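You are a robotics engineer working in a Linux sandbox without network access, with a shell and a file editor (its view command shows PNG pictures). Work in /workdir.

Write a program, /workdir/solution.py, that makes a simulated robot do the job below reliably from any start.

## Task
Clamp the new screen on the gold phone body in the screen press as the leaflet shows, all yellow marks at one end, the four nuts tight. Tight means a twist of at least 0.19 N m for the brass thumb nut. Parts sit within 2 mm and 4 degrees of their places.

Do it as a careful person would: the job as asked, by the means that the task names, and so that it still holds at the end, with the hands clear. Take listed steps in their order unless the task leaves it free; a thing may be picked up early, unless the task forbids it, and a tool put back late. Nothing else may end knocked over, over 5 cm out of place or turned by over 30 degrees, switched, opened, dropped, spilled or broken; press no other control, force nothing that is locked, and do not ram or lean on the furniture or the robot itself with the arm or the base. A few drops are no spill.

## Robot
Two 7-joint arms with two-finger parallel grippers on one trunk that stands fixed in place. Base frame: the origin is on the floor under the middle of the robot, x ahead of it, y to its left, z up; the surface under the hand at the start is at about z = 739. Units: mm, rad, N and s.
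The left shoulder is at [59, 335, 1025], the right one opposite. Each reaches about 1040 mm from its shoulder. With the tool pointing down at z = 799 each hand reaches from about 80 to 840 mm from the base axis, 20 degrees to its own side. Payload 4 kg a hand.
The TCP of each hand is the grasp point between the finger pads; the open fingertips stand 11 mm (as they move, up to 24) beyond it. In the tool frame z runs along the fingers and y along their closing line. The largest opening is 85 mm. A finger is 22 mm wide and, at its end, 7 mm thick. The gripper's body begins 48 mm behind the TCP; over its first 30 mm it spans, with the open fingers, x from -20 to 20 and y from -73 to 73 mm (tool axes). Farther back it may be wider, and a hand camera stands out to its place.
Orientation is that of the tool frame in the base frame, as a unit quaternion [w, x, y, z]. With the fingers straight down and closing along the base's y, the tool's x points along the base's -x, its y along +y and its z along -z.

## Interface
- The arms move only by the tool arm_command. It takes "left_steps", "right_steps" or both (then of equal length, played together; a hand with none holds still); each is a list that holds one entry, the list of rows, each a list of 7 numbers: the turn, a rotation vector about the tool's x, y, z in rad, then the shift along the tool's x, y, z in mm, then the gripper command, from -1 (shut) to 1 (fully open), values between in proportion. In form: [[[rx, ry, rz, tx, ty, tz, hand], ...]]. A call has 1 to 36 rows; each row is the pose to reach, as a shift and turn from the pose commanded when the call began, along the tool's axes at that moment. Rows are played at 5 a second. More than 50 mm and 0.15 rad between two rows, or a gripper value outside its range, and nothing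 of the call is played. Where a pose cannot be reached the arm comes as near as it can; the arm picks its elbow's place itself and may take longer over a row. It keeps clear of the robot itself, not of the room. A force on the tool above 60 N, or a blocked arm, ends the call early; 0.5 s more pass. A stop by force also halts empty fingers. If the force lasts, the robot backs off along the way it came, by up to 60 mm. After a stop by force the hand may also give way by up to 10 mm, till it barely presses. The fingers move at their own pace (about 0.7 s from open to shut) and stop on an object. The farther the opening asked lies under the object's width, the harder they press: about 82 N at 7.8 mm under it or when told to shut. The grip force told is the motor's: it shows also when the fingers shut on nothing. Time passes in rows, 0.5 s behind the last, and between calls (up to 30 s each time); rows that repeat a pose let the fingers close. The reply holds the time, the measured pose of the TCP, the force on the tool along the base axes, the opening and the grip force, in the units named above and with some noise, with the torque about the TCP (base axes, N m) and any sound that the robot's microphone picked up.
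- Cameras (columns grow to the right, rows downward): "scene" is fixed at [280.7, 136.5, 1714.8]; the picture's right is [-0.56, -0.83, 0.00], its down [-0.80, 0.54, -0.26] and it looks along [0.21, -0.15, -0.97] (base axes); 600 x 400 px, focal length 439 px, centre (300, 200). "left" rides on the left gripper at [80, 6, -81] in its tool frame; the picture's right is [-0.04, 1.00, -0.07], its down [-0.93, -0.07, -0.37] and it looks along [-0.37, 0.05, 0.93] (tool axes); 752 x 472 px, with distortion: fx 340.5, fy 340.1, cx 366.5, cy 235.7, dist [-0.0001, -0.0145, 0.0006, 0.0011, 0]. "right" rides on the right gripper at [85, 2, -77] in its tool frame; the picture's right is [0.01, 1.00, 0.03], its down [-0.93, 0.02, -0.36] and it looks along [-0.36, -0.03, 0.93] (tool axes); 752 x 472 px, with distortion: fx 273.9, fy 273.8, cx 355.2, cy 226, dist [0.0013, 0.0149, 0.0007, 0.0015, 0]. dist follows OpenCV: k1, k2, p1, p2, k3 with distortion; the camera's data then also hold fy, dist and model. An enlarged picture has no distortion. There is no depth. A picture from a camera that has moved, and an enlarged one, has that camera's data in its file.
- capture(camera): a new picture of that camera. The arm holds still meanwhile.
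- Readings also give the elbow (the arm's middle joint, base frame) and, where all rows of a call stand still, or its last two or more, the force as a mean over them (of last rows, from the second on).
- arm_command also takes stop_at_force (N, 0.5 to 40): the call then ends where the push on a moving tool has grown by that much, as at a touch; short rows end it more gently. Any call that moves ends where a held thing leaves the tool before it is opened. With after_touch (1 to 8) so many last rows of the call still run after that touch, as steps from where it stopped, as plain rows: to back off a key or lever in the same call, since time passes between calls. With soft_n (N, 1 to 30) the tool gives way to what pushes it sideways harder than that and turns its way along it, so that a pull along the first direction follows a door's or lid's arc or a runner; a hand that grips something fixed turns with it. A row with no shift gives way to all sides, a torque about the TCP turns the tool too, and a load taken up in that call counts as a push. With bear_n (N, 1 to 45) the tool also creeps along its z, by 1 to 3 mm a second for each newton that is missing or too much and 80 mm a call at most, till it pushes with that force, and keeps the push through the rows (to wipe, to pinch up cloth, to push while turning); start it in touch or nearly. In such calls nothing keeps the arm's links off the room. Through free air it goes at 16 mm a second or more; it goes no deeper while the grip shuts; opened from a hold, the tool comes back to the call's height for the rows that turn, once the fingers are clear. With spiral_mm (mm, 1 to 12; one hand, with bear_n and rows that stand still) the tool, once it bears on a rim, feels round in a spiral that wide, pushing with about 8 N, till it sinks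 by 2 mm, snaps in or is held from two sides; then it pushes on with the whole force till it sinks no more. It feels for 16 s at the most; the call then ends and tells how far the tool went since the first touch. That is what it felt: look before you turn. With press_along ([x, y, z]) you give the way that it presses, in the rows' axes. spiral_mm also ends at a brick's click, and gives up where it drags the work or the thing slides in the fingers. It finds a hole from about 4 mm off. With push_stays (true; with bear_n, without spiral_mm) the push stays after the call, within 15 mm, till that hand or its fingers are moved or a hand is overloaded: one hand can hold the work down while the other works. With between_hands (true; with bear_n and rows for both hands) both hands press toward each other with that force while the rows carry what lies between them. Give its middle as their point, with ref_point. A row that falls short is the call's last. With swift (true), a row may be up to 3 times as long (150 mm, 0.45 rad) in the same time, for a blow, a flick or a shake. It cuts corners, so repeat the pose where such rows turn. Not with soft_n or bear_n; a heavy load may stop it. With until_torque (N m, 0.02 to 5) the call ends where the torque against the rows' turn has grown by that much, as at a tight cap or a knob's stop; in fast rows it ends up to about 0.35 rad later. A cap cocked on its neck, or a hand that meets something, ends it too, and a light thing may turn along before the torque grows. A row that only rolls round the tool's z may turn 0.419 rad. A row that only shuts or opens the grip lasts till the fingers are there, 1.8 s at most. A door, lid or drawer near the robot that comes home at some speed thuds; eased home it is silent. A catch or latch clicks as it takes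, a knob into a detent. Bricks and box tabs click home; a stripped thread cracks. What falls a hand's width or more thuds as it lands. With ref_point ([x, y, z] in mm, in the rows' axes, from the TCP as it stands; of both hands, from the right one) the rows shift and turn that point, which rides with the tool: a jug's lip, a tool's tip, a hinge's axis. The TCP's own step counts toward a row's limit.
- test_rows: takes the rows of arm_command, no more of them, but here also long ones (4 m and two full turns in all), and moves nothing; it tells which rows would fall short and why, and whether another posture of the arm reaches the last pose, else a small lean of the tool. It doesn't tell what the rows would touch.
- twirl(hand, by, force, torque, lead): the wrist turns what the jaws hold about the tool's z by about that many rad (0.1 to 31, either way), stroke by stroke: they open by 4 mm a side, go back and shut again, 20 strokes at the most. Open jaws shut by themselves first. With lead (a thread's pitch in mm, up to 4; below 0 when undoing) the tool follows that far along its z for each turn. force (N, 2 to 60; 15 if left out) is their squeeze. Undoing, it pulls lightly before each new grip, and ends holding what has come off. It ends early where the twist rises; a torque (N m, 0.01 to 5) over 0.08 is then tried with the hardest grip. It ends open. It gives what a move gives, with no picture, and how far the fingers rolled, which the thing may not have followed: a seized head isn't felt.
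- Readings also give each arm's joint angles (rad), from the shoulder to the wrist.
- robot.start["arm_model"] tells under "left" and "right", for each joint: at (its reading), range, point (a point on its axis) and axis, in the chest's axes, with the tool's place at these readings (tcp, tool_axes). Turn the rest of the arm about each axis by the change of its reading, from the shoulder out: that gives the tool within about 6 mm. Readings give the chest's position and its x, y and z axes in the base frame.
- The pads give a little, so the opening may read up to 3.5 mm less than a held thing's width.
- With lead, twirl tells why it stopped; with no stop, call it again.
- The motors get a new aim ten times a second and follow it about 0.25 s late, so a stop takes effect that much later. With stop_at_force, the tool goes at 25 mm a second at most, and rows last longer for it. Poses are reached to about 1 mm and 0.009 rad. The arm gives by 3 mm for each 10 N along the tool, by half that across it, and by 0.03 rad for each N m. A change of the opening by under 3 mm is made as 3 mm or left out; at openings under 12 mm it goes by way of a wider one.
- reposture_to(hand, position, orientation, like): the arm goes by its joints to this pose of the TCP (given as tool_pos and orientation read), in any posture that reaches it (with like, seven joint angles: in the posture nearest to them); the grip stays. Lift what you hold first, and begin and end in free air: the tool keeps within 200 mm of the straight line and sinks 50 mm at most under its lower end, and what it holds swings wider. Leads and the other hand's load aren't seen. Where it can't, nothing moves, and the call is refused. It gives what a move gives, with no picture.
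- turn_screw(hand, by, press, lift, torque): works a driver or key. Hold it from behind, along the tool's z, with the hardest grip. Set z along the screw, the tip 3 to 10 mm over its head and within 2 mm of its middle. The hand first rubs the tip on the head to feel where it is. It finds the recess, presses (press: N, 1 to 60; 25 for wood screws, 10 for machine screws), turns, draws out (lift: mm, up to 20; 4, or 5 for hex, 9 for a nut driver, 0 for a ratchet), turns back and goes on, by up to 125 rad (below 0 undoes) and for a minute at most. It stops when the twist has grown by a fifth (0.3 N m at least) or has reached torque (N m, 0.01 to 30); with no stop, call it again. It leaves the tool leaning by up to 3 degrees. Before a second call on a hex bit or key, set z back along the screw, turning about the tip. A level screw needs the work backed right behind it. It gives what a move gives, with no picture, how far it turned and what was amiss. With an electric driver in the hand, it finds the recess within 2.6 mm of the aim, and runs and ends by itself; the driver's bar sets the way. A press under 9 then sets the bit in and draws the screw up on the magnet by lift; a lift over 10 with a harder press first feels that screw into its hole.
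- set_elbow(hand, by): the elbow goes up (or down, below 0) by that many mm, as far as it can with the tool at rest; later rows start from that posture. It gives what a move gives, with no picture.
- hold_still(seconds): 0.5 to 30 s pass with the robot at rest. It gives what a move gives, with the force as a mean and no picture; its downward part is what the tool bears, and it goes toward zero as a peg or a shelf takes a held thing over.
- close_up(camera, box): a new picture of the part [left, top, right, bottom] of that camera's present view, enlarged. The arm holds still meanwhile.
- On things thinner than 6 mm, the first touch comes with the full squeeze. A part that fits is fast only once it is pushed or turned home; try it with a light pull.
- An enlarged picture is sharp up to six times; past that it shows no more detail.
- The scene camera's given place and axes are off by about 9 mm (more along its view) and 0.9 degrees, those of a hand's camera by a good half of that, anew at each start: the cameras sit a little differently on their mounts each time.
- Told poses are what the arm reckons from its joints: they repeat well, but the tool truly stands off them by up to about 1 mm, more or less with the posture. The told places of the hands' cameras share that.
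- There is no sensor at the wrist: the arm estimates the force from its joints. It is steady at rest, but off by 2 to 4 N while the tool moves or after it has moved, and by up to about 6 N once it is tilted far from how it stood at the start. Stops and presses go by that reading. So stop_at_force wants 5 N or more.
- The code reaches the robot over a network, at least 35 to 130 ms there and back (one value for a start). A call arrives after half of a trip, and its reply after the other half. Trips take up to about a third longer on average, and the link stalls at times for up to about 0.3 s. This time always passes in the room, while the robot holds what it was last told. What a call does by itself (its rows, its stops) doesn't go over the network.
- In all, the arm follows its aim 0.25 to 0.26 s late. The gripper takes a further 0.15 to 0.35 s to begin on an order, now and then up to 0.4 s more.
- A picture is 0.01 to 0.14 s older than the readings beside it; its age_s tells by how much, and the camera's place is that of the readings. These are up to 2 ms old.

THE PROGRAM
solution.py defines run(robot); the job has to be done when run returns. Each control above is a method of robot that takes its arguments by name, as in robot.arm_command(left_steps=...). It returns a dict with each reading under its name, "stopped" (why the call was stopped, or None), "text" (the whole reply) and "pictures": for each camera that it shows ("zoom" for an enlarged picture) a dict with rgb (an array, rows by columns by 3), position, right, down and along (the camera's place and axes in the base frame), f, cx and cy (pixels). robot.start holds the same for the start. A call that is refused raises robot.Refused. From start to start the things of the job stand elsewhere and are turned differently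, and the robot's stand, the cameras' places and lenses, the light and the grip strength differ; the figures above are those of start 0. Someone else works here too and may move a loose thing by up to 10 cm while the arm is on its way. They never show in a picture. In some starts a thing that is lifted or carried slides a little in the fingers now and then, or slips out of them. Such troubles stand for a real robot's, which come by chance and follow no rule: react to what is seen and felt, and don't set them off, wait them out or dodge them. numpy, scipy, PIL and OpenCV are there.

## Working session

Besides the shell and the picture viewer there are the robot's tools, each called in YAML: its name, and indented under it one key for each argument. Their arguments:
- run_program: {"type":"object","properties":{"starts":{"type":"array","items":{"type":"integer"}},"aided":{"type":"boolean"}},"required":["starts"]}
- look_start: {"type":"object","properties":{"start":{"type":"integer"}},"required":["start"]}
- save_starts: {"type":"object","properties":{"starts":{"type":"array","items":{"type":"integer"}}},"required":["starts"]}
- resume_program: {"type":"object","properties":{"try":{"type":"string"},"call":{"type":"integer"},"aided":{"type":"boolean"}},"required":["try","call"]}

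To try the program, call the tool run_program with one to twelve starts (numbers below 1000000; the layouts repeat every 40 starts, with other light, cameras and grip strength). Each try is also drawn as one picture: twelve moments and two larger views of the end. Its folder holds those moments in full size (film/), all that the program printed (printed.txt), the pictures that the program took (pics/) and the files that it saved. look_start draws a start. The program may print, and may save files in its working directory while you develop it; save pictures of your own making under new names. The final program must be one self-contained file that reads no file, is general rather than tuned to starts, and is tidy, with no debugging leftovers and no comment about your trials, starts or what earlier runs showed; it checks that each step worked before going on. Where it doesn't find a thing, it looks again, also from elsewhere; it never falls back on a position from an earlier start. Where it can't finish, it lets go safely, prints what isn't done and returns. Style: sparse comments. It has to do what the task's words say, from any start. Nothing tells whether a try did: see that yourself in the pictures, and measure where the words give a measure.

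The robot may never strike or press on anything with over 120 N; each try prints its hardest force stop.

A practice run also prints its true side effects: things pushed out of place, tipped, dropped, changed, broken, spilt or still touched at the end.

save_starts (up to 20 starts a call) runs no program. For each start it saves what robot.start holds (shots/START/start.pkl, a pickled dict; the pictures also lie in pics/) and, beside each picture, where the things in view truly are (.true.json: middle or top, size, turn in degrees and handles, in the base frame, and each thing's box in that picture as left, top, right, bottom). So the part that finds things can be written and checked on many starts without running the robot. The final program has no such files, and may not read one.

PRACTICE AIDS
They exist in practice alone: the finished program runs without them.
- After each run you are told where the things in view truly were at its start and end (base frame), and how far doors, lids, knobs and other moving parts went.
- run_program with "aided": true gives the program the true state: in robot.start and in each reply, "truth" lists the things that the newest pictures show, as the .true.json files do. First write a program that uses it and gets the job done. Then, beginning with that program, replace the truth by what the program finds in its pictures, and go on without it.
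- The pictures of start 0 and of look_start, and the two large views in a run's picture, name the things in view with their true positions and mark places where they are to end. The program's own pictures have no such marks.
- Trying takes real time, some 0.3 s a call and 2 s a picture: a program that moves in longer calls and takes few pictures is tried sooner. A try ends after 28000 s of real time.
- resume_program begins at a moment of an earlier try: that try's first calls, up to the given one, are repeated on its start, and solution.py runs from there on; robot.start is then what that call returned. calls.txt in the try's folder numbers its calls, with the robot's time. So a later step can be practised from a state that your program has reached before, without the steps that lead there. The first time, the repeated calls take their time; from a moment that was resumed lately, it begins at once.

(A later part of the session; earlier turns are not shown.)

View /tmp/m.png

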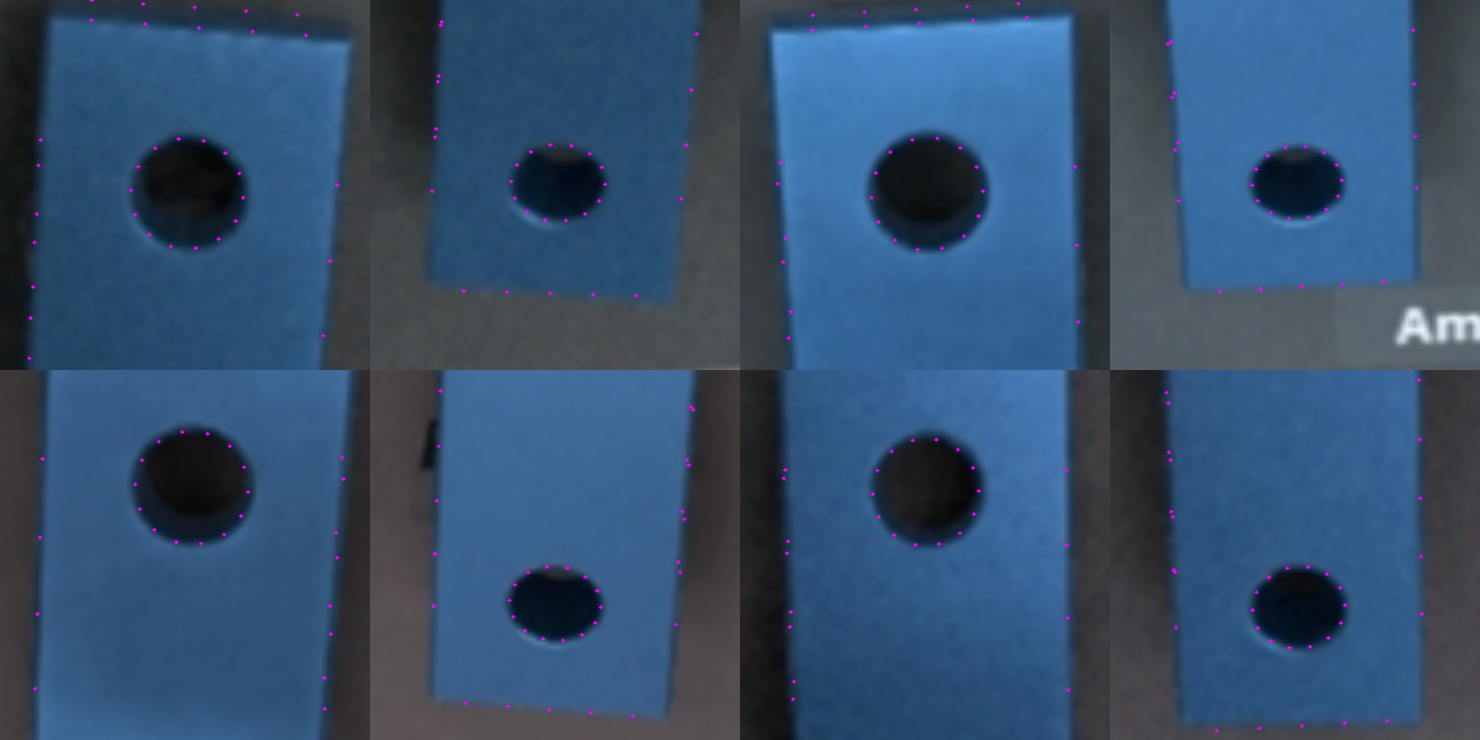

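```bash
cd /workdir && ls && ls dev runs && cat build.py && cat dev/p1.py
```

```text
build.py
dev
mont.py
pics
runs
shots
solution.py
start0
summ.py
summ2.py
dev:
base0.py
cal0.pkl
corr.pkl
dev.py
g1.py
g2.py
g3.py
g4.py
g5.py
geo.py
geo0.pkl
geo1.pkl
geo2.pkl
lg.sh
mkresume.py
ov.py
p1.py
p2.py
p3.py
p4.py
p5.py
quick.py
rp.py
show.py
t1.py
t2.py

runs:
002_start0
003_start0
004_start0
005_start0
006_start0
007_start0
008_start0
009_start0
010_start0
011_start0
012_start0
013_start1
013_start3
014_start1
014_start17
014_start19
014_start2
import sys
src=''.join(open(f'/workdir/dev/p{i}.py').read().rstrip('\n')+'\n\n\n' for i in (1,2,3,4,5)).rstrip('\n')+'\n'
if 'final' in sys.argv:
    import re
    src=''.join(l for l in src.splitlines(True) if not l.rstrip().endswith('# DEV'))
    src=re.sub(r'\n{4,}','\n\n\n',src)
else:
    src+=open('/workdir/dev/dev.py').read()
    for f in sys.argv[1:]: src+=open(f).read()
open('/workdir/solution.py','w').write(src)
compile(src,'solution.py','exec')
print(len(src.splitlines()),'lines')
"""Clamps the new screen on the phone body in the screen press.

Lengths are in mm and angles in degrees; poses are 4 x 4 matrices. The press
frame lies on the middle of its base plate, with the yellow mark at -x. A
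part's frame lies on its top face, with x along its length.
"""
import functools
import itertools
from collections import Counter, namedtuple

import cv2
import numpy as np
from scipy.ndimage import gaussian_filter1d
from scipy.optimize import least_squares
from scipy.spatial.transform import Rotation


class Retry(Exception):
    """A step went wrong in a way that another attempt may mend."""


class GiveUp(Exception):
    """The job cannot be finished."""


# ---------------------------------------------------------------- geometry

def frame(shift=(0, 0, 0), turn=(0, 0, 0)):
    pose = np.eye(4)
    pose[:3, :3] = cv2.Rodrigues(np.radians(np.array(turn, float)))[0]
    pose[:3, 3] = shift
    return pose


def level(x, y, z, yaw=0):
    return frame((x, y, z), (0, 0, yaw))


def raised(pose, by):
    return frame((0, 0, by)) @ pose


def inv(pose):
    return np.linalg.inv(pose)


def apply(pose, points):
    return np.asarray(points, float) @ pose[:3, :3].T + pose[:3, 3]


def turn_of(pose):
    return Rotation.from_matrix(pose[:3, :3]).as_rotvec(degrees=True)


def heading(pose):
    return np.degrees(np.arctan2(pose[1, 0] - pose[0, 1], pose[0, 0] + pose[1, 1]))


def slant(pose):
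    return np.degrees(np.arccos(np.clip(pose[2, 2], -1, 1)))


def norm(vectors):
    return np.linalg.norm(vectors, axis=-1)


def unit(vectors):
    vectors = np.asarray(vectors, float)
    return vectors / np.maximum(norm(vectors), 1e-9)[..., None]


def prism(corners, bottom, top):
    """A convex solid as 18 half spaces, from an anticlockwise outline."""
    corners = np.array(corners, float)
    along = unit(np.roll(corners, -1, 0) - corners)
    out = np.c_[along[:, 1], -along[:, 0]]
    sides = np.c_[out, np.zeros(len(out)), -(out * corners).sum(1)]
    return np.resize(np.r_[sides, [[0, 0, 1, -top], [0, 0, -1, bottom]]], (18, 4))


def box(xs, ys, zs):
    (x0, x1), (y0, y1) = sorted(xs), sorted(ys)
    return prism([(x0, y0), (x1, y0), (x1, y1), (x0, y1)], *sorted(zs))


def ring(count, radius=1.0):
    angles = (np.arange(count) + 0.5) * 2 * np.pi / count
    return radius * np.c_[np.cos(angles), np.sin(angles)]


def cylinder(x, y, radius, bottom, top):
    return prism(ring(16, radius) + (x, y), bottom, top)


def slab(a, b, radius, height):
    corners = ring(16, radius)
    return prism(corners + np.sign(corners) * (a - radius, b - radius), -height, 0)


def moved(solids, pose):
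    return solids @ inv(pose)


NOTHING = np.zeros((0, 18, 4))


def beyond_faces(solids, points):
    return solids[..., :3] @ np.transpose(points) + solids[..., 3:]


def clearance(solids, points):
    return beyond_faces(solids, points).max(1).min()


def blocked(solids, points, eye, grow=0.0):
    """Which of the sight lines from the points to the eye cross a solid."""
    near = beyond_faces(solids, points) - grow
    change = beyond_faces(solids, [eye]) - grow - near
    change[np.abs(change) < 1e-9] = 1e-9
    crossing = -near / change
    enter = np.where(change < 0, crossing, 0).max(1, initial=0)
    leave = np.where(change > 0, crossing, 1).min(1, initial=1)
    return (enter < leave).any(0)


# ------------------------------------------------------------------ shapes

# The way that the logarithm of a colour changes across an edge, going inward.
ANY, DARK = np.zeros(3), unit((-1, -1, -1))
RED, GREEN, BLUE = unit((2, -1, -1)), unit((-1, 2, -1)), unit((-1, 0, 1))
YELLOW, ORANGE = unit((1, 1, -2)), unit((1, 0, -1))

PIN = np.array([69.5, 24, 10.8])
STUD = np.array([32, 48, 43.6])
SHOULDER = 29.5
BASE_HEIGHT = 13
BOARD_THICKNESS = 5.7
RAIL_HEIGHT = 7.3
CORNERS = list(itertools.product((-1, 1), repeat=2))


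def line(start, end, count, cue=ANY):
    """Edge samples: rows of point, direction and colour cue to the left."""
    start, end = np.array(start, float), np.array(end, float)
    share = 0.06 + 0.88 * (np.arange(count)[:, None] + 0.5) / count
    return np.c_[start + (end - start) * share, np.tile(np.r_[unit(end - start), cue], (count, 1))]


def rectangle(x0, x1, y0, y1, z, cue=ANY, cut=0, pitch=6):
    nx, ny = (max(2, round((size - 2 * cut) / pitch)) for size in (x1 - x0, y1 - y0))
    return np.r_[line((x0 + cut, y0, z), (x1 - cut, y0, z), nx, cue),
                 line((x1, y0 + cut, z), (x1, y1 - cut, z), ny + 2, cue),
                 line((x1 - cut, y1, z), (x0 + cut, y1, z), nx, cue),
                 line((x0, y1 - cut, z), (x0, y0 + cut, z), ny + 2, cue)]


def circle(x, y, z, radius, count, cue=ANY):
    out = ring(count)
    return np.c_[out * radius + (x, y), np.full(count, z), -out[:, 1], out[:, 0],
                 np.zeros(count), np.tile(cue, (count, 1))]


def rounded(a, b, radius, z):
    arcs = circle(0, 0, z, radius, 12)
    arcs[:, :2] += np.sign(arcs[:, :2]) * (a - radius, b - radius)
    return np.r_[rectangle(-a, a, -b, b, z, cut=radius), arcs]


def grid(xs, ys):
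    return np.array(list(itertools.product(xs, ys)), float)


class Shape:
    """A thing's edges, upright rods, solids and coloured patches."""

    def __init__(self, scale, height, edges, solids, rods=(), tint=ANY, patches=()):
        self.height = height * scale
        self.edges = np.concatenate(edges) * np.r_[[scale] * 3, [1] * 6]
        self.solids = np.array(solids) * (1, 1, 1, scale)
        self.rods = np.array(rods) * scale
        self.tint = tint
        self.patches = [(colour, points * scale) for colour, points in patches]

    def seen_from(self, eye):
        edges = [self.edges]
        for x, y, radius, bottom, top in self.rods:
            toward = eye[:2] - (x, y)
            cos = min(1, radius / norm(toward))
            toward = unit(toward)
            for side in (-1, 1):
                across = side * np.sqrt(1 - cos ** 2) * np.array([-toward[1], toward[0]])
                rim = (x, y) + radius * (cos * toward + across)
                edges.append(line((*rim, bottom), (*rim, top), 2 + int((top - bottom) / 6)))
        edges = np.concatenate(edges)
        edges = edges[~blocked(self.solids, edges[:, :3], eye, -0.25)]
        if self.tint.any():
            sight = edges[:, :3] - eye
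            left = unit(np.cross(edges[:, 3:6], sight))
            filled = [blocked(self.solids, eye + 2 * (sight + side * left), eye) for side in (0.7, -0.7)]
            edges[:, 6:] += np.outer(filled[0] * 1.0 - filled[1], self.tint)
        return edges


def press_shape(scale):
    edges = [rectangle(-58, 58, -25, 25, 5.35, RED), rectangle(-58, 58, -25, 25, 0, RED),
             rectangle(-90.05, -80, -24, 24, 0, YELLOW, pitch=4)]
    solids = [box((-58, 58), (-25, 25), (-1, 5.3)), box((-92, 92), (-62, 62), (-BASE_HEIGHT, 0))]
    rods = []
    for corner in CORNERS:
        x, y = STUD[:2] * corner
        edges += [circle(x, y, STUD[2], 1.95, 8), circle(x, y, SHOULDER, 5.05, 10)]
        rods += [(x, y, 5.95, 1, SHOULDER - 1), (x, y, 3, SHOULDER + 3, STUD[2] - 1.5)]
        solids += [cylinder(x, y, 5.95, 0, SHOULDER), cylinder(x, y, 3, 0, STUD[2])]
        x, y = PIN[:2] * corner
        rods.append((x, y, 2.5, 0, 6))
        solids.append(cylinder(x, y, 2.5, 0, PIN[2]))
    return Shape(scale, BASE_HEIGHT, edges, solids, rods,
                 patches=[("red", grid((-48, -24, 0, 24, 48), (-17, 0, 17))),
                          ("yellow", grid([-85], (-16, 0, 16))),
                          ("grey", grid((-70, 70), (-35, 0, 35)))])


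def mould_shape(scale):
    end, inner, back, face, tip, foot, wall, top = 37.9, 29.6, -6.9, 7, 24.1, -19.9, 2.1, 4.1
    edges = [line((-end, back, z), (end, back, z), 12) for z in (0, foot)]
    edges += [line((-inner, face, z), (inner, face, z), 10) for z in (wall, foot)]
    solids = [box((-end, end), (back, face), (foot, 0)), box((-end, end), (3.6, face), (foot, 3))]
    for side in (-1, 1):
        a, b = side * end, side * inner
        edges.append(circle(side * PIN[1], 0, 0, 2.98, 14, DARK))
        edges += [line((a, back, z), (a, 3, z), 3) for z in (0, foot)]
        for z in (wall, foot):
            edges += [line((x, face, z), (x, tip, z), 4) for x in (a, b)]
            edges.append(line((a, tip, z), (b, tip, z), 3))
        edges += [line((side * x, face + 1.4, top), (side * x, 22.7, top), 3) for x in (31, 36.45)]
        edges.append(line((side * 31, 22.7, top), (side * 36.45, 22.7, top), 2))
        edges += [line((x, y, foot), (x, y, -1), 4) for x, y in ((a, back), (a, tip), (b, tip))]
        solids += [box((a, b), (3.6, tip), (foot, wall)),
                   box((side * 31, side * 36.45), (4.5, 22.7), (0, top))]
    green = np.r_[grid((-33, -14, 0, 14, 33), (-3, 3)), grid((-34, 34), (11, 16, 21))]
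    return Shape(scale, -foot, edges, solids, tint=GREEN,
                 patches=[("green", green), ("grey", grid((-10, 0, 10), [24]))])


def body_shape(scale):
    edges = [rounded(61.9, 29, 9.1, 0), rounded(61.9, 29, 9.1, -6.05),
             rectangle(-57.9, -45.7, -20, 20, -0.1, YELLOW),
             rectangle(-30, 48, -25, 5, -0.8, DARK), rectangle(-44, 48, 8, 25, -1.1, DARK),
             rectangle(49.8, 57, -22, 22, -0.8, DARK)]
    solids = [slab(61.9, 29, 9.1, 6) @ frame((0, 0, 1.4))]
    return Shape(scale, 7.4, edges, solids,
                 patches=[("yellow", grid([-52], (-14, -7, 0, 7, 14))),
                          ("grey", grid((-20, -10, 30, 40), (-18, -2))),
                          ("light", grid([-37], (-19, -14, -9, 0)))])


def screen_shape(scale):
    edges = [rounded(61.9, 29, 9.1, 0), rounded(61.9, 29, 9.1, -2.7),
             rectangle(-48, 48.2, -25.55, 25.55, 0, DARK), rectangle(-60, -49.9, -18, 18, 0, YELLOW)]
    return Shape(scale, 2.8, edges, [slab(61.9, 29, 9.1, 2.8)],
                 patches=[("yellow", grid([-55], (-12, -6, 0, 6, 12))),
                          ("dark", grid((-40, -34, 0, 38), (-16, 0, 16))),
                          ("light", grid([55], (-18, -10, 10, 18)))])


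def foam_shape(scale):
    edges = [rounded(61.3, 28.4, 8.3, z) for z in (0, -5)]
    return Shape(scale, 5, edges, [slab(61.3, 28.4, 8.3, 5)], tint=ORANGE,
                 patches=[("orange", grid((-54, -27, 0, 27, 54), (-22, 0, 22)))])


def plate_shape(scale):
    edges = [rounded(61.2, 28.25, 8.2, z) for z in (-0.2, -7.7)]
    return Shape(scale, 8, edges, [slab(61.2, 28.25, 8.2, 7.7) @ frame((0, 0, 0.2))],
                 patches=[("black", grid((-53, -37, -18, 0, 18, 37, 53), (-19, 0, 19))),
                          ("plain", grid((-52, -44, -36, -18, 0, 18, 36, 44, 52), (-16, -6, 6, 16)))])


def bar_shape(scale):
    edges = [rectangle(-58.9, 58.9, -9.85, 9.85, z) for z in (-0.1, -7.9)]
    edges += [circle(side * STUD[1], 0, 0, 3.7, 14, DARK) for side in (-1, 1)]
    return Shape(scale, 8, edges, [box((-58.9, 58.9), (-9.85, 9.85), (-7.9, -0.1))], tint=BLUE,
                 patches=[("blue", grid((-55, -38, -19, 0, 19, 38, 55), (-6, 0, 6)))])


def nut_shape(scale):
    edges = [circle(0, 0, z, 12.8, 50) for z in (0, -10)] + [circle(0, 0, 0, 3.32, 24, DARK)]
    return Shape(scale, 14, edges, [cylinder(0, 0, 12.92, -10, 0)], [(0, 0, 12.87, -10, 0)], YELLOW,
                 patches=[("yellow", ring(10, 8.5))])


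SHAPES = dict(mould=mould_shape, body=body_shape, screen=screen_shape, foam=foam_shape,
              plate=plate_shape, bar=bar_shape, nut=nut_shape)
```

```bash
cd /workdir && cat dev/p2.py
```

```text
# ------------------------------------------------------------------ vision

def camera_pose(picture):
    pose = frame(picture["position"])
    u, _, vt = np.linalg.svd(np.c_[picture["right"], picture["down"], picture["along"]])
    pose[:3, :3] = u @ vt
    return pose


class View:
    """An undistorted picture from a hand's camera."""

    def __init__(self, picture, hand):
        rgb = np.ascontiguousarray(picture["rgb"], np.uint8)
        self.focal = picture["f"]
        self.centre = np.array([picture["cx"], picture["cy"]]) - 0.5
        if "dist" in picture:
            ideal = np.array([[self.focal, 0, self.centre[0]], [0, self.focal, self.centre[1]], [0, 0, 1]])
            lens = ideal.copy()
            lens[1, 1] = picture["fy"]
            rgb = cv2.undistort(rgb, lens, np.array(picture["dist"], float), None, ideal)
        self.rgb = cv2.GaussianBlur(rgb.astype(np.float32), (0, 0), 0.7)
        self.grain = max(0.4, np.median(norm(self.rgb[::4, 2::4] - self.rgb[::4, :-2:4])) / 2)
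        self.told = camera_pose(picture)
        self.hand = hand
        self.fingers = hand.solids()

    @property
    def pose(self):
        return self.told @ self.hand.camera_fix

    def pixels(self, points):
        """Pixels of points given in the camera's frame."""
        return points[..., :2] / np.maximum(points[..., 2:], 1) * self.focal + self.centre

    def shows(self, pixels, margin=4):
        size = np.array(self.rgb.shape[1::-1])
        return np.minimum(pixels, size - 1 - pixels).min(-1) > margin

    def colours(self, pixels):
        return cv2.remap(self.rgb, pixels.astype(np.float32), None, cv2.INTER_LINEAR,
                         borderMode=cv2.BORDER_REPLICATE)


def match_edges(view, shape, pose, reach, others):
    """Rows of a model point, the plane of sight of the edge found near it, weight and pixel size."""
    camera = view.pose
    to_camera = inv(camera) @ pose
    edges = shape.seen_from(inv(to_camera)[:3, 3])
    hidden = blocked(np.r_[view.fingers, others], apply(pose, edges[:, :3]), camera[:3, 3], -0.4)
    edges = edges[~hidden & view.shows(view.pixels(apply(to_camera, edges[:, :3])), 8)]
    if len(edges) < 8:
        return np.zeros((0, 9))
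    points, cues = apply(to_camera, edges[:, :3]), edges[:, 6:]
    across = unit(np.cross(edges[:, 3:6] @ to_camera[:3, :3].T, points)[:, :2])
    along = np.c_[-across[:, 1], across[:, 0]]
    pixels, pixel_size = view.pixels(points), points[:, 2] / view.focal
    span = np.maximum(reach / pixel_size, 2)
    count = int(np.clip(span.max() / 0.7, 6, 40))
    steps = np.arange(-count - 2, count + 3) / count
    track = pixels[:, None] + across[:, None] * np.outer(span, steps)[..., None]
    spread = np.maximum(1, span / 8)[:, None, None] * along[:, None]
    profile = np.mean([view.colours(track + k * spread) for k in range(-2, 3)], axis=0)
    coarse = reach > 1.6
    if coarse:
        profile = gaussian_filter1d(profile, count / 14, axis=1)
    slope = (profile[:, 2:] - profile[:, :-2]) * (count / span / 2)[:, None, None]
    contrast = norm(slope)
    relative = slope / (profile[:, 1:-1] + 10)
    agreement = (relative * cues[:, None]).sum(-1)
    cued = cues.any(1)[:, None]
    if coarse:
        strength = np.where(cued, np.maximum(agreement, 0), norm(relative))
    else:
        strength = contrast
    before, middle, after = strength[:, :-2], strength[:, 1:-1], strength[:, 2:]
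    peaks = (middle > before) & (middle >= after) & (agreement[:, 1:-1] >= 0)
    merit = peaks * np.where(cued & coarse, middle, np.sqrt(middle)) * np.exp(-steps[2:-2] ** 2)
    best = np.arange(len(edges)), merit.argmax(1)
    curve = np.minimum(before[best] - 2 * middle[best] + after[best], -1e-9)
    offset = steps[2:-2][best[1]] + np.clip((before[best] - after[best]) / curve, -1, 1) / (2 * count)
    seen = contrast[:, 1:-1][best]
    weight = (merit[best] > 0) * seen ** 2 / (seen ** 2 + (1.5 * view.grain) ** 2)
    if coarse and cued.any():
        weight *= np.where(cued[:, 0], 1, 0.1)
    found = (pixels + across * (offset * span)[:, None] - view.centre) / view.focal
    normals = unit(np.c_[across, -(across * found).sum(1)]) @ camera[:3, :3].T
    return np.c_[edges[:, :3], normals, -normals @ camera[:3, 3], weight, pixel_size]


Fit = namedtuple("Fit", "pose support")
WIDE, NEAR, FINE = (9, 6, 4, 2.5, 1.5, 1), (4, 2.5, 1.5, 1, 0.8), (1.5, 1, 0.8)


def fit_pose(views, shape, guess, slack, reaches=NEAR, others=NOTHING):
    """Moves a shape onto its edges; slack is the doubt about the guess along and about its axes."""
    pose, support = guess, 0
    prior = np.diag(1 / np.array(slack, float) ** 2)
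    for reach in reaches:
        rows = np.concatenate([match_edges(view, shape, pose, reach, others) for view in views])
        if len(rows) < 20:
            return Fit(guess, 0)
        points, planes, weight, pixel_size = rows[:, :3], rows[:, 3:7], rows[:, 7], rows[:, 8]
        noise = np.maximum(reach / 4, pixel_size / 2)
        for _ in range(4):
            local = planes @ pose
            miss = (local[:, :3] * points).sum(1) + local[:, 3]
            slopes = np.c_[local[:, :3], np.radians(np.cross(points, local[:, :3]))]
            weighted = slopes.T * (weight / (noise ** 2 + miss ** 2) / 2)
            drift = inv(guess) @ pose
            step = np.linalg.solve(weighted @ slopes + prior,
                                   -weighted @ miss - prior @ np.r_[drift[:3, 3], turn_of(drift)])
            pose = pose @ frame(step[:3], step[3:])
        support = np.mean((np.abs(miss) < np.maximum(0.45 * reach, 0.8 * pixel_size)) & (weight > 0.5))
    return Fit(pose, support)


def best_fit(view, shape, guesses, slack, others, reaches=NEAR):
    """The fit from the first guess, unless a wider search gives a clearly better one."""
    first = fit_pose([view], shape, guesses[0], slack, reaches, others)
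    rival = max((fit_pose([view], shape, guess, slack, NEAR, others) for guess in guesses),
                key=lambda fit: fit.support)
    return rival if rival.support > first.support + 0.08 else first


def ramp(values, zero, one):
    return np.clip((values - zero) / (one - zero), 0, 1)


def tones(rgb):
    """Red over green, green over blue, and brightness, all as logarithms."""
    return np.log(rgb + 6) @ np.array([[1, 0, 1 / 3], [-1, 1, 1 / 3], [0, -1, 1 / 3]])


def white_point(rgb):
    warm, sunny, light = tones(rgb[::6, ::6].reshape(-1, 3)).T
    return np.array([np.median(warm), np.median(sunny), np.percentile(light, 70)])


def colour_maps(rgb, white):
    warm, sunny, light = np.moveaxis(tones(rgb) - white, 2, 0)
    grey = ramp(np.hypot(warm, sunny), 0.35, 0.15)
    local = light - cv2.blur(light, (25, 25))
    yellow = ramp(sunny, 0.25, 0.5) * ramp(warm, 0.52, 0.38) * ramp(warm, -0.2, 0)
    return dict(grey=grey, black=grey * ramp(light, 0, -0.4),
                light=ramp(local, -0.1, 0.15), dark=ramp(local, 0.3, 0.05),
                yellow=cv2.dilate(yellow, np.ones((3, 3))), red=ramp(warm, 0.2, 0.4),
                orange=ramp(warm, 0.28, 0.42) * ramp(sunny, 0.3, 0.55),
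                green=ramp(warm, -0.15, -0.35) * ramp(sunny, 0.1, 0.25),
                blue=ramp(warm, -0.1, -0.3) * ramp(sunny, -0.05, -0.2))


def colour_share(view, shape, pose, others):
    """How much of a shape's main patch of colour is seen where the pose puts it."""
    colour, points = shape.patches[0]
    points = apply(pose, np.c_[points, np.zeros(len(points))])
    pixels = view.pixels(apply(inv(view.pose), points))
    seen = view.shows(pixels) & ~blocked(np.r_[view.fingers, others], points, view.pose[:3, 3])
    rgb = view.colours(pixels[None])
    return colour_maps(rgb, view.hand.white)[colour][0, seen].sum() / max(seen.sum(), 1)


class TopView:
    """A picture laid flat on a level plane, as maps of colours and of edge directions."""
    CELL, DIRECTIONS, BORDER = 1.5, 12, 80

    def __init__(self, view, plane, half_size):
        self.plane = plane
        self.xs, self.ys = (np.arange(-half, half, self.CELL) for half in half_size)
        x, y = np.meshgrid(self.xs, self.ys)
        points = apply(plane, np.dstack([x, y, 0 * x]))
        pixels = view.pixels(apply(inv(view.pose), points))
        sparse = points[2::5, 2::5]
        hidden = blocked(view.fingers, sparse.reshape(-1, 3), view.pose[:3, 3], 2)
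        hidden = cv2.resize(hidden.reshape(sparse.shape[:2]).astype(np.float32), x.shape[::-1]) > 0
        seen = view.shows(pixels) & ~hidden
        rgb = view.colours(pixels)
        maps = {**colour_maps(rgb, view.hand.white), **self.edge_maps(np.log(rgb + 6))}
        self.maps = {key: np.pad(np.where(seen, values, 0.3).astype(np.float32), self.BORDER)
                     for key, values in maps.items()}

    def edge_maps(self, logs):
        dx, dy = (cv2.Sobel(logs, cv2.CV_32F, *order) / 8 for order in ((1, 0), (0, 1)))
        cos, sin = (dx * dx - dy * dy).sum(2), (2 * dx * dy).sum(2)
        power = np.hypot(cos, sin) + 1e-12
        strength = power / (power + max(0.03 ** 2, 9 * np.median(power)))
        maps = dict(plain=ramp(cv2.dilate(np.sqrt(power), np.ones((5, 5))), 0.2, 0.08))
        for index in range(self.DIRECTIONS):
            angle = 2 * np.pi * index / self.DIRECTIONS
            aligned = strength * ramp(-(cos * np.cos(angle) + sin * np.sin(angle)) / power, 0.7, 0.95)
            maps[index] = cv2.GaussianBlur(cv2.dilate(aligned, np.ones((3, 3))), (0, 0), 0.8)
        return maps

    def mean_at(self, keys, offsets):
        total = np.zeros((len(self.ys), len(self.xs)), np.float32)
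        for key, (x, y) in zip(keys, np.round(offsets / self.CELL).astype(int) + self.BORDER):
            total += self.maps[key][y:y + len(self.ys), x:x + len(self.xs)]
        return total / len(offsets)

    def search(self, shape, yaws, count):
        """The best places for a shape whose top lies in the plane, as Fits."""
        edges = shape.edges[np.abs(shape.edges[:, 2]) < 2.4][::2]
        best, best_yaw = np.zeros((2, len(self.ys), len(self.xs)), np.float32)
        for yaw in yaws:
            spin = level(0, 0, 0, yaw)[:2, :2].T
            angles = np.degrees(np.arctan2(edges[:, 4], edges[:, 3])) + yaw
            keys = np.round(angles / 180 * self.DIRECTIONS).astype(int) % self.DIRECTIONS
            score = self.mean_at(keys, edges[:, :2] @ spin)
            for colour, points in shape.patches:
                score *= self.mean_at(itertools.repeat(colour), points @ spin)
            best_yaw[score > best] = yaw
            best = np.maximum(best, score)
        places = []
        for _ in range(count):
            _, score, _, (x, y) = cv2.minMaxLoc(best)
            if score < 0.15:
                break
            places.append(Fit(self.plane @ level(self.xs[x], self.ys[y], 0, best_yaw[y, x]), score))
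            cv2.circle(best, (x, y), 12, 0, -1)
        return places
```

```bash
cd /workdir && cat dev/p3.py
```

```text
# ------------------------------------------------------------------- hands

DOWN = frame(turn=(0, 180, 0))
UPPER_ARM, FOREARM, WRIST = 420.8, 314.4, 309.5
WIDEST = 85
PAD = 11


def pointing_down(yaw, tilt=0):
    """At yaw 0 the camera is on the side of -x; a tilt about the closing line lowers it."""
    return frame(turn=(0, 0, yaw)) @ frame(turn=(0, -tilt, 0)) @ DOWN


def fingertip(opening):
    return np.sqrt(57.15 ** 2 - (opening / 2 - 5.4) ** 2) - 32.55


def hand_boxes(opening):
    """Extents along the tool's axes: three boxes for each finger, then body and camera."""
    tip, boxes = fingertip(opening), []
    for side in (-1, 1):
        for half, thickness, zs in ((PAD, 7, (tip - 38, tip)), (7.5, 13.5, (tip - 45, tip - 6)),
                                    (18, 31, (-60, tip - 41))):
            boxes.append(((-half, half), (side * opening / 2, side * (opening / 2 + thickness)), zs))
    return boxes + [((-20, 20), (-45, 45), (-77, -47)), ((-52, 58), (-40, 40), (-130, -77)),
                    ((58, 110), (-22, 22), (-115, -76))]


@functools.lru_cache(maxsize=None)
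def hand_points(opening):
    points = []
    for index, extents in enumerate(hand_boxes(opening)):
        pitch = 4 if index < 6 else 14
        for axis, (low, high) in enumerate(extents):
            spans = list(extents)
            spans[axis] = np.linspace(low, high, 2 + int(abs(high - low) / pitch))
            points += itertools.product(*spans)
    return np.unique(points, axis=0)


class Hand:
    def __init__(self, robot, side):
        self.robot, self.side = robot, side
        self.sign = 1 if side == "left" else -1
        start = robot.start
        self.shoulder = np.add(start["chest position"], start["arm_model"][side]["point"][1])
        self.read(start)
        self.aim, self.grip = self.pose, min(self.opening, WIDEST)
        self.mount = inv(self.pose) @ camera_pose(start["pictures"][side])
        self.camera_fix = np.eye(4)
        self.first_view = View(start["pictures"][side], self)
        self.white = white_point(self.first_view.rgb)
        self.press = None
        self.part = self.grasp = self.hold = None
        self.parked = False

    def read(self, reply):
        def reading(name):
            return np.array(reply[f"{self.side}_{name}"], float)

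        self.pose = frame(reading("tool_pos"))
        self.pose[:3, :3] = Rotation.from_quat(np.roll(reading("orientation"), -1)).as_matrix()
        self.opening, self.force, self.torque = map(reading, ("opening", "ft_force", "ft_torque"))
        self.roll = 180 - np.degrees(reading("joint angles")[6])

    def pinches(self):
        return self.opening > self.grip + 2

    def posture(self, pose):
        """The arm's stretch, the wrist's bend and the last joint's roll, with the elbow up."""
        wrist = apply(pose, (0, 0, -WRIST)) - self.shoulder
        stretch, out = norm(wrist), unit(wrist)
        ahead = min((UPPER_ARM ** 2 - FOREARM ** 2 + stretch ** 2) / (2 * stretch), UPPER_ARM)
        elbow = ahead * out + np.sqrt(UPPER_ARM ** 2 - ahead ** 2) * unit((0, 0, 1) - out[2] * out)
        x, y, z = unit(elbow - wrist) @ pose[:3, :3]
        return stretch, np.degrees(np.arccos(-z)), self.sign * np.degrees(np.arctan2(y, x)) % 360

    def strain(self, pose):
        stretch, bend, roll = self.posture(pose)
        if stretch > 726 or not 18 < bend < 108 or abs(roll - 180) > 160:
            return np.inf
        return max(0, stretch - 695) / 20 + max(0, abs(roll - 180) - 135) / 20

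    def reaches(self, pose):
        return self.strain(pose) < np.inf

    def route(self, start, goal):
        """An eased row of poses that turns the way round which the wrist allows."""
        yaws = [heading(pose @ DOWN) for pose in (start, goal)]
        leans = [turn_of(level(0, 0, 0, -yaw) @ pose @ DOWN) for yaw, pose in zip(yaws, (start, goal))]
        roll = self.roll if start is self.aim else self.posture(start)[2]
        rolled = self.sign * (self.posture(goal)[2] - roll)
        spin = (yaws[1] - yaws[0] + 180) % 360 - 180
        shift, swing = goal[:3, 3] - start[:3, 3], leans[1] - leans[0]
        if abs(spin) > 8 or norm(shift[:2]) > 40:
            spin += 360 * round((rolled - spin) / 360)
        rows = max(norm(shift) / 45, (abs(spin) + norm(swing) / 2) / 7.8, norm(swing) / 6)
        pace = np.r_[0.5, np.ones(max(0, int(np.ceil(rows - 1.4)))), 0.6, 0.25, 0.05]
        return [level(*start[:3, 3] + share * shift, yaws[0] + share * spin)
                @ frame(turn=leans[0] + share * swing) @ DOWN for share in np.cumsum(pace) / pace.sum()]

    def follow(self, poses, **options):
        """Plays the poses and tells why the arm did not get to the last, if it did not."""
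        for first in range(0, len(poses), 22):
            chunk, rows = poses[first:first + 22], [np.zeros(7)]
            for pose in chunk:
                step = inv(self.aim) @ pose
                turn = np.radians(turn_of(step))
                if norm(turn - rows[-1][:3]) > np.pi:
                    turn -= 2 * np.pi * unit(turn)
                rows.append(np.r_[turn, step[:3, 3], 2 * self.grip / WIDEST - 1])
            reply = self.robot.arm_command(**{f"{self.side}_steps": [np.array(rows[1:]).tolist()]}, **options)
            self.read(reply)
            error = inv(chunk[-1]) @ self.pose
            trouble = reply["stopped"] or ("out of reach" if "as far as the arm can" in reply["text"] else None)
            log(2, "  move", self.side, len(chunk), "err", self.pose[:3, 3] - chunk[-1][:3, 3], turn_of(error), "F", self.force, "open", self.opening, "T", self.torque[2], "roll %.0f/%.0f" % (self.roll, self.posture(self.pose)[2]), extra(reply))  # DEV
            if trouble or "bear_n" in options:
                self.aim = self.pose
                return trouble
            self.aim = chunk[-1]
            if norm(self.force) < 6:
                self.aim = self.aim @ frame(0.3 * error[:3, 3], 0.3 * turn_of(error))
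        return None

    def move(self, goal):
        trouble = self.follow(self.route(self.aim, goal))
        if trouble:
            raise Retry(f"the {self.side} hand was stopped: {trouble}")

    def feel(self, goals, pace, force):
        """Goes slowly through the goals and tells whether it was stopped on the way."""
        poses = [self.aim]
        for goal in goals:
            start, step = poses[-1], inv(poses[-1]) @ goal
            count = 1 + int(max(norm(step[:3, 3]) / pace, norm(turn_of(step)) / 3))
            poses += [start @ frame(share * step[:3, 3], share * turn_of(step))
                      for share in np.arange(1, count + 1) / count]
        return self.follow(poses[1:], stop_at_force=force)

        self.grip = np.clip(opening, 0, WIDEST)
        self.follow([self.aim])

    def solids(self):
        return moved(np.array([box(*extents) for extents in hand_boxes(self.opening)[:6]]), self.pose)

    def look(self, points=None):
        """A new view, enlarged round the points if they leave room for that."""
        whole = self.first_view
        size = np.array(whole.rgb.shape[1::-1])
        zoom = 1
        if points is not None:
            pixels = whole.pixels(apply(inv(self.pose @ self.mount @ self.camera_fix), points))
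            low, high = pixels.min(0), pixels.max(0)
            zoom = min(4, *size / (high - low + 1))
        if zoom < 1.25:
            picture = self.robot.capture(camera=self.side)["pictures"][self.side]
        else:
            corner = np.clip((low + high - size / zoom) / 2, 0, size - size / zoom)
            window = np.r_[corner, corner + size / zoom].astype(int).tolist()
            picture = self.robot.close_up(camera=self.side, box=window)["pictures"]["zoom"]
        return View(picture, self)
```

```bash
cd /workdir && cat dev/p4.py
```

```text
# ------------------------------------------------------------------- bench

# Where the parts go, in the leaflet's order: kind, x, y, z, yaw, and how far
# above that seat a part first meets the press. A nut's seat is the stud's tip.
Seat = namedtuple("Seat", "kind x y z yaw entry")
SEATS = [Seat("mould", -PIN[0], 0, 19.9, -90, 11), Seat("mould", PIN[0], 0, 19.9, 90, 11),
         Seat("body", 0, 0, 12.8, 0, 19), Seat("screen", 0, 0, 15.6, 0, 12),
         Seat("foam", 0, 0, 20.6, 0, 22), Seat("plate", 0, 0, 28.7, 0, 5),
         *(Seat("bar", x * STUD[0], 0, 37.5, 90, 14) for x in (-1, 1)),
         *(Seat("nut", x * STUD[0], y * STUD[1], 56.2, 0, 3) for x, y in CORNERS[::-1])]
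PERIOD = dict(mould=360, body=360, screen=360, foam=180, plate=180, bar=180, nut=30)
STACKED = ("body", "screen", "foam", "plate")
LEAFLET = np.resize(np.array([0, -1, 0.65, 162]) / np.hypot(1, 0.65), (18, 4))


class Part:
    def __init__(self, kind, shape, pose):
        self.kind, self.shape, self.pose = kind, shape, pose
        self.seat = None
        self.failures, self.detours = Counter(), 0

    def solids(self):
        return moved(self.shape.solids, self.pose)

    def surroundings(self, margin):
        points = self.shape.edges[:, :3]
        bounds = zip(points.min(0) - (margin, margin, 0), points.max(0) + (margin, margin, 0))
        return apply(self.pose, list(itertools.product(*bounds)))

    def clashes(self, other):
        """Whether two sightings claim the same room."""
        if self.kind != other.kind and self.pose[2, 3] - other.pose[2, 3] > 0.6 * self.shape.height:
            return False
        for upper, lower in ((self, other), (other, self)):
            points = apply(lower.pose, 0.8 * lower.shape.edges[:, :3]) - (0, 0, 60)
            if blocked(upper.solids(), points, lower.pose[:3, 3] + (0, 0, 5000), 2).mean() > 0.5:
                return True
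        return False


class Bench:
    """What is known of the press and the parts, and how the hands get to see them."""

    def __init__(self, robot):
        self.hands = [Hand(robot, side) for side in ("left", "right")]
        self.press = level(600, 0, 758, -90)
        self.parts = []
        self.resize(1)

    def resize(self, scale):
        self.scale = scale
        self.press_shape = press_shape(scale)
        self.shapes = {kind: shape(scale) for kind, shape in SHAPES.items()}
        self.board = -BASE_HEIGHT * scale
        self.table = self.board - BOARD_THICKNESS

    def solids(self, but=()):
        parts = [part.solids() for part in self.parts if part not in but]
        return np.concatenate([moved(self.press_shape.solids, self.press), *parts])

    def obstacles(self, but=()):
        stack = [part for part in self.parts if part.seat and part.kind in STACKED]
        room = [LEAFLET, box((-365, 365), (-72, 130), (-99, self.board - 1)),
                box((-999, 999), (-999, 999), (-99, self.table - 1))]
        return np.r_[self.solids([*but, *stack]), moved(np.array(room), self.press)]

    def lifted(self, pose, extra=0):
        """The tool's pose, raised till the fingertips pass over everything."""
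        tips = pose[2, 3] - np.abs(pose[2, :3]) @ (PAD, 40, 22)
        return raised(pose, max(0, self.press[2, 3] + 64 * self.scale + extra - tips))

    def nearest_hand(self, point):
        return min(self.hands, key=lambda hand: norm(point - hand.shoulder))

    def park(self, hand):
        if not hand.parked:
            spot = (360, self.press[1, 3] + hand.sign * 370, self.press[2, 3] + 230)
            poses = [frame(spot) @ pointing_down(yaw) for yaw in range(0, 360, 15)]
            roll = np.clip(hand.roll, 60, 300)
            self.go(hand, min(poses, key=lambda pose: abs(hand.posture(pose)[2] - roll)))
            hand.parked = True

    def go(self, hand, goal):
        above = self.lifted(hand.aim)
        if above[2, 3] > hand.aim[2, 3] + 4:
            hand.move(above)
        hand.move(goal)

    def travel(self, hand, goal):
        for other in self.hands:
            if other is not hand:
                self.park(other)
        hand.parked = False
        self.go(hand, goal)

    def viewpoint(self, hand, point, distance, roll, tilt):
        """A pose that shows the point, leaning toward the shoulder as far as the reach needs."""
        bearing = np.degrees(np.arctan2(*(point - hand.shoulder)[1::-1]))
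        obstacles = self.obstacles()
        for back, lean in itertools.product((0, 30, 60), range(0, 50, 4)):
            sight = hand.mount[:3, 3] + (distance + back) * unit((-1, 0, 2.8))
            pose = (level(*point, bearing) @ frame(turn=(0, -lean, 0))
                    @ pointing_down(hand.sign * roll, tilt) @ frame(-sight))
            if hand.reaches(pose) and clearance(obstacles, apply(pose, hand_points(WIDEST))) > 25:
                return pose
        return None

    def visit(self, hand, point, distance, roll, tilt):
        pose = self.viewpoint(hand, point, distance, roll, tilt)
        if pose is None:
            return False
        hand.grip = WIDEST
        try:
            self.travel(hand, pose)
        except Retry as trouble:
            print(trouble)
            return False
        return True

    def spot_press(self, view):
        fits = [Fit(None, 0)]
        for height in (-22, 0, 22):
            top = TopView(view, level(610, 0, self.press[2, 3] + height, -90), (260, 200))
            for place in top.search(self.press_shape, range(0, 360, 4), 1):
                if place.support > 0.25:
                    fits.append(fit_pose([view], self.press_shape, place.pose, (10, 10, 20, 1, 1, 5), WIDE))
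                    log(1, "spot", place.support, fits[-1].support, fits[-1].pose[:3, 3], heading(fits[-1].pose))  # DEV
        return max(fits, key=lambda fit: fit.support)

    def find_press(self):
        def views():
            yield from (hand.first_view for hand in self.hands)
            for x, hand in itertools.product((620, 520, 700), self.hands[::-1]):
                if self.visit(hand, np.array([x, 60 * hand.sign, self.press[2, 3]]), 380, 40, 0):
                    yield hand.look()

        for view in views():
            pose, support = self.spot_press(view)
            if support > 0.65:
                eye = view.pose[:3, 3]
                self.resize((eye[2] - self.press[2, 3]) / (eye[2] - pose[2, 3]))
                self.press = level(*eye + self.scale * (pose[:3, 3] - eye), heading(pose))
                return
        raise GiveUp("the press was not found")

    def calibrate(self, hand):
        """Finds the press, its size and the true seat of the hand's camera from several sides."""
        sightings, guess = [], self.press
        doubt = np.array([5, 5, 5, 0.6, 0.6, 0.6, 20, 20, 8, 0.1, 0.1, 5, 0.1])

        def misses(x):
            fix, press = frame(x[:3], x[3:6]), guess @ frame(x[6:9], x[9:12])
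            result = [x / doubt]
            for told, points, planes, weight in sightings:
                local = planes @ inv(told @ fix) @ press
                result.append(weight * ((local[:, :3] * points).sum(1) + local[:, 3] / (1 + x[12])))
            return np.concatenate(result)

        x = np.r_[np.zeros(12), self.scale - 1]
        for stand in ((300, 40, -15), (175, 45, 12), (175, 110, -12), (175, 175, -38), (185, 240, -5),
                      (250, 300, -30), (200, 270, -20), (220, 200, -25), (200, 80, 0), (180, 45, -30)):
            if len(sightings) == 6 or not self.visit(hand, apply(self.press, (0, 0, 10)), *stand):
                continue
            view = hand.look(apply(self.press, [(100 * i, 70 * j, z) for i, j in CORNERS for z in (0, 30)]))
            pose, support = fit_pose([view], self.press_shape, self.press, (8, 8, 15, 2, 2, 3), WIDE)
            log(1, "calib", hand.side, stand, support, pose[:3, 3] - self.press[:3, 3])  # DEV
            if support < 0.7:
                pose, support = self.spot_press(view)
            if support < 0.6:
                continue
            rows = match_edges(view, self.press_shape, pose, 1, NOTHING)
            sightings.append((view.told, rows[:, :3] / self.scale, rows[:, 3:7] @ view.pose, np.sqrt(rows[:, 7]) / 0.25))
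            x = least_squares(misses, x, loss="soft_l1", x_scale=doubt, ftol=1e-5).x
            hand.camera_fix = frame(x[:3], x[3:6])
            hand.press = self.press = guess @ frame(x[6:9], x[9:12])
            self.resize(1 + x[12])
        log(1, "calibrated", hand.side, x[:6], self.press[:3, 3], turn_of(self.press), "scale %.4f" % self.scale, "res", np.median(np.abs(misses(x))) * 0.25)  # DEV
        if len(sightings) < 4:
            raise GiveUp("the press could not be measured")

    def missing(self):
        return Counter(seat.kind for seat in SEATS) - Counter(part.kind for part in self.parts)

    def candidates(self, views, kind, x, y, lift):
        shape = self.shapes[kind]
        plane = self.press @ level(x, y, self.board + shape.height + lift)
        yaws, lean = ([0], 0.3) if kind == "nut" else (range(0, PERIOD[kind], 4), 3)
        for view in views:
            for place in TopView(view, plane, (215, 130)).search(shape, yaws, 5 if kind == "nut" else 3):
                if place.support > 0.4:
                    pose, support = fit_pose(views, shape, place.pose, (5, 5, 6, lean, lean, 5))
                    log(2, "  cand", kind, self.where(pose), "%.2f %.2f" % (place.support, support))  # DEV
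                    if support > 0.55:
                        yield support * place.support, Part(kind, shape, pose)

    def search(self, x, y, lifts):
        """Looks for the missing parts round a point of the press frame, at heights over the board."""
        hand = self.nearest_hand(apply(self.press, (3 * x, y, 0)))
        roll = 45 if hand.roll < 180 else 310
        views = [hand.look() for side in (-45, 45)
                 if self.visit(hand, apply(self.press, (x - side * hand.sign, y, 0)), 310, roll, -10)]
        found = [each for kind, lift in itertools.product(self.missing(), lifts)
                 for each in self.candidates(views, kind, x, y, lift)]
        for merit, part in sorted(found, key=lambda each: -each[0]):
            if merit > 0.35 and self.missing()[part.kind] and not any(map(part.clashes, self.parts)):
                self.parts.append(part)
                log(1, "found", part.kind, self.where(part.pose), "%.2f" % merit, truth(part))  # DEV

    def survey(self, *hints):
        spots = [apply(inv(self.press), point)[:2] for point in hints]
        for x, y in [*spots, (0, 20), (-240, 0), (240, 0), (-150, -150), (150, -150)]:
            if self.missing():
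                self.search(x, y, (2, 16, 30, 44, 56))

    def forget(self, part):
        self.parts.remove(part)
        self.survey(part.pose[:3, 3])

    def on_press(self, part):
        return all(np.abs(apply(inv(self.press), part.pose[:3, 3])[:2]) < (95, 65))

    def loose(self, kind):
        return [part for part in self.parts if part.kind == kind and not part.seat]

    def free_places(self, shape):
        """Places on the table in front of the board."""
        others = self.solids([hand.part for hand in self.hands])
        places = [level(x, -145, self.table + shape.height, yaw)
                  for x in (-160, -80, 0, 80, 160) for yaw in range(0, 360, 45)]
        return [place for place in places
                if clearance(others, apply(self.press @ place, shape.edges[::4, :3])) > 30]

    def landmarks(self):
        return apply(self.press, [(50 * i, 58 * j, z) for i, j in CORNERS for z in (10, 46)])

    def press_in(self, view):
        """The press as this view shows it, which cancels the errors of the arm's posture."""
        others = np.concatenate([part.solids() for part in self.parts])
        known = view.hand.press
        pose, support = fit_pose([view], self.press_shape, known, (1, 1, 0.3, 0.05, 0.05, 0.2), NEAR[1:], others)
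        log(2, "  press", "%.2f" % support, (inv(known) @ pose)[:3, 3], turn_of(inv(known) @ pose))  # DEV
        return pose if support > 0.6 and norm((pose - known)[:3, 3]) < 2.5 else known

    def where(self, pose):  # DEV
        p = inv(self.press) @ pose  # DEV
        return "(%.1f %.1f %.1f y%.1f s%.1f)" % (*p[:3, 3], heading(p), slant(p))  # DEV
```

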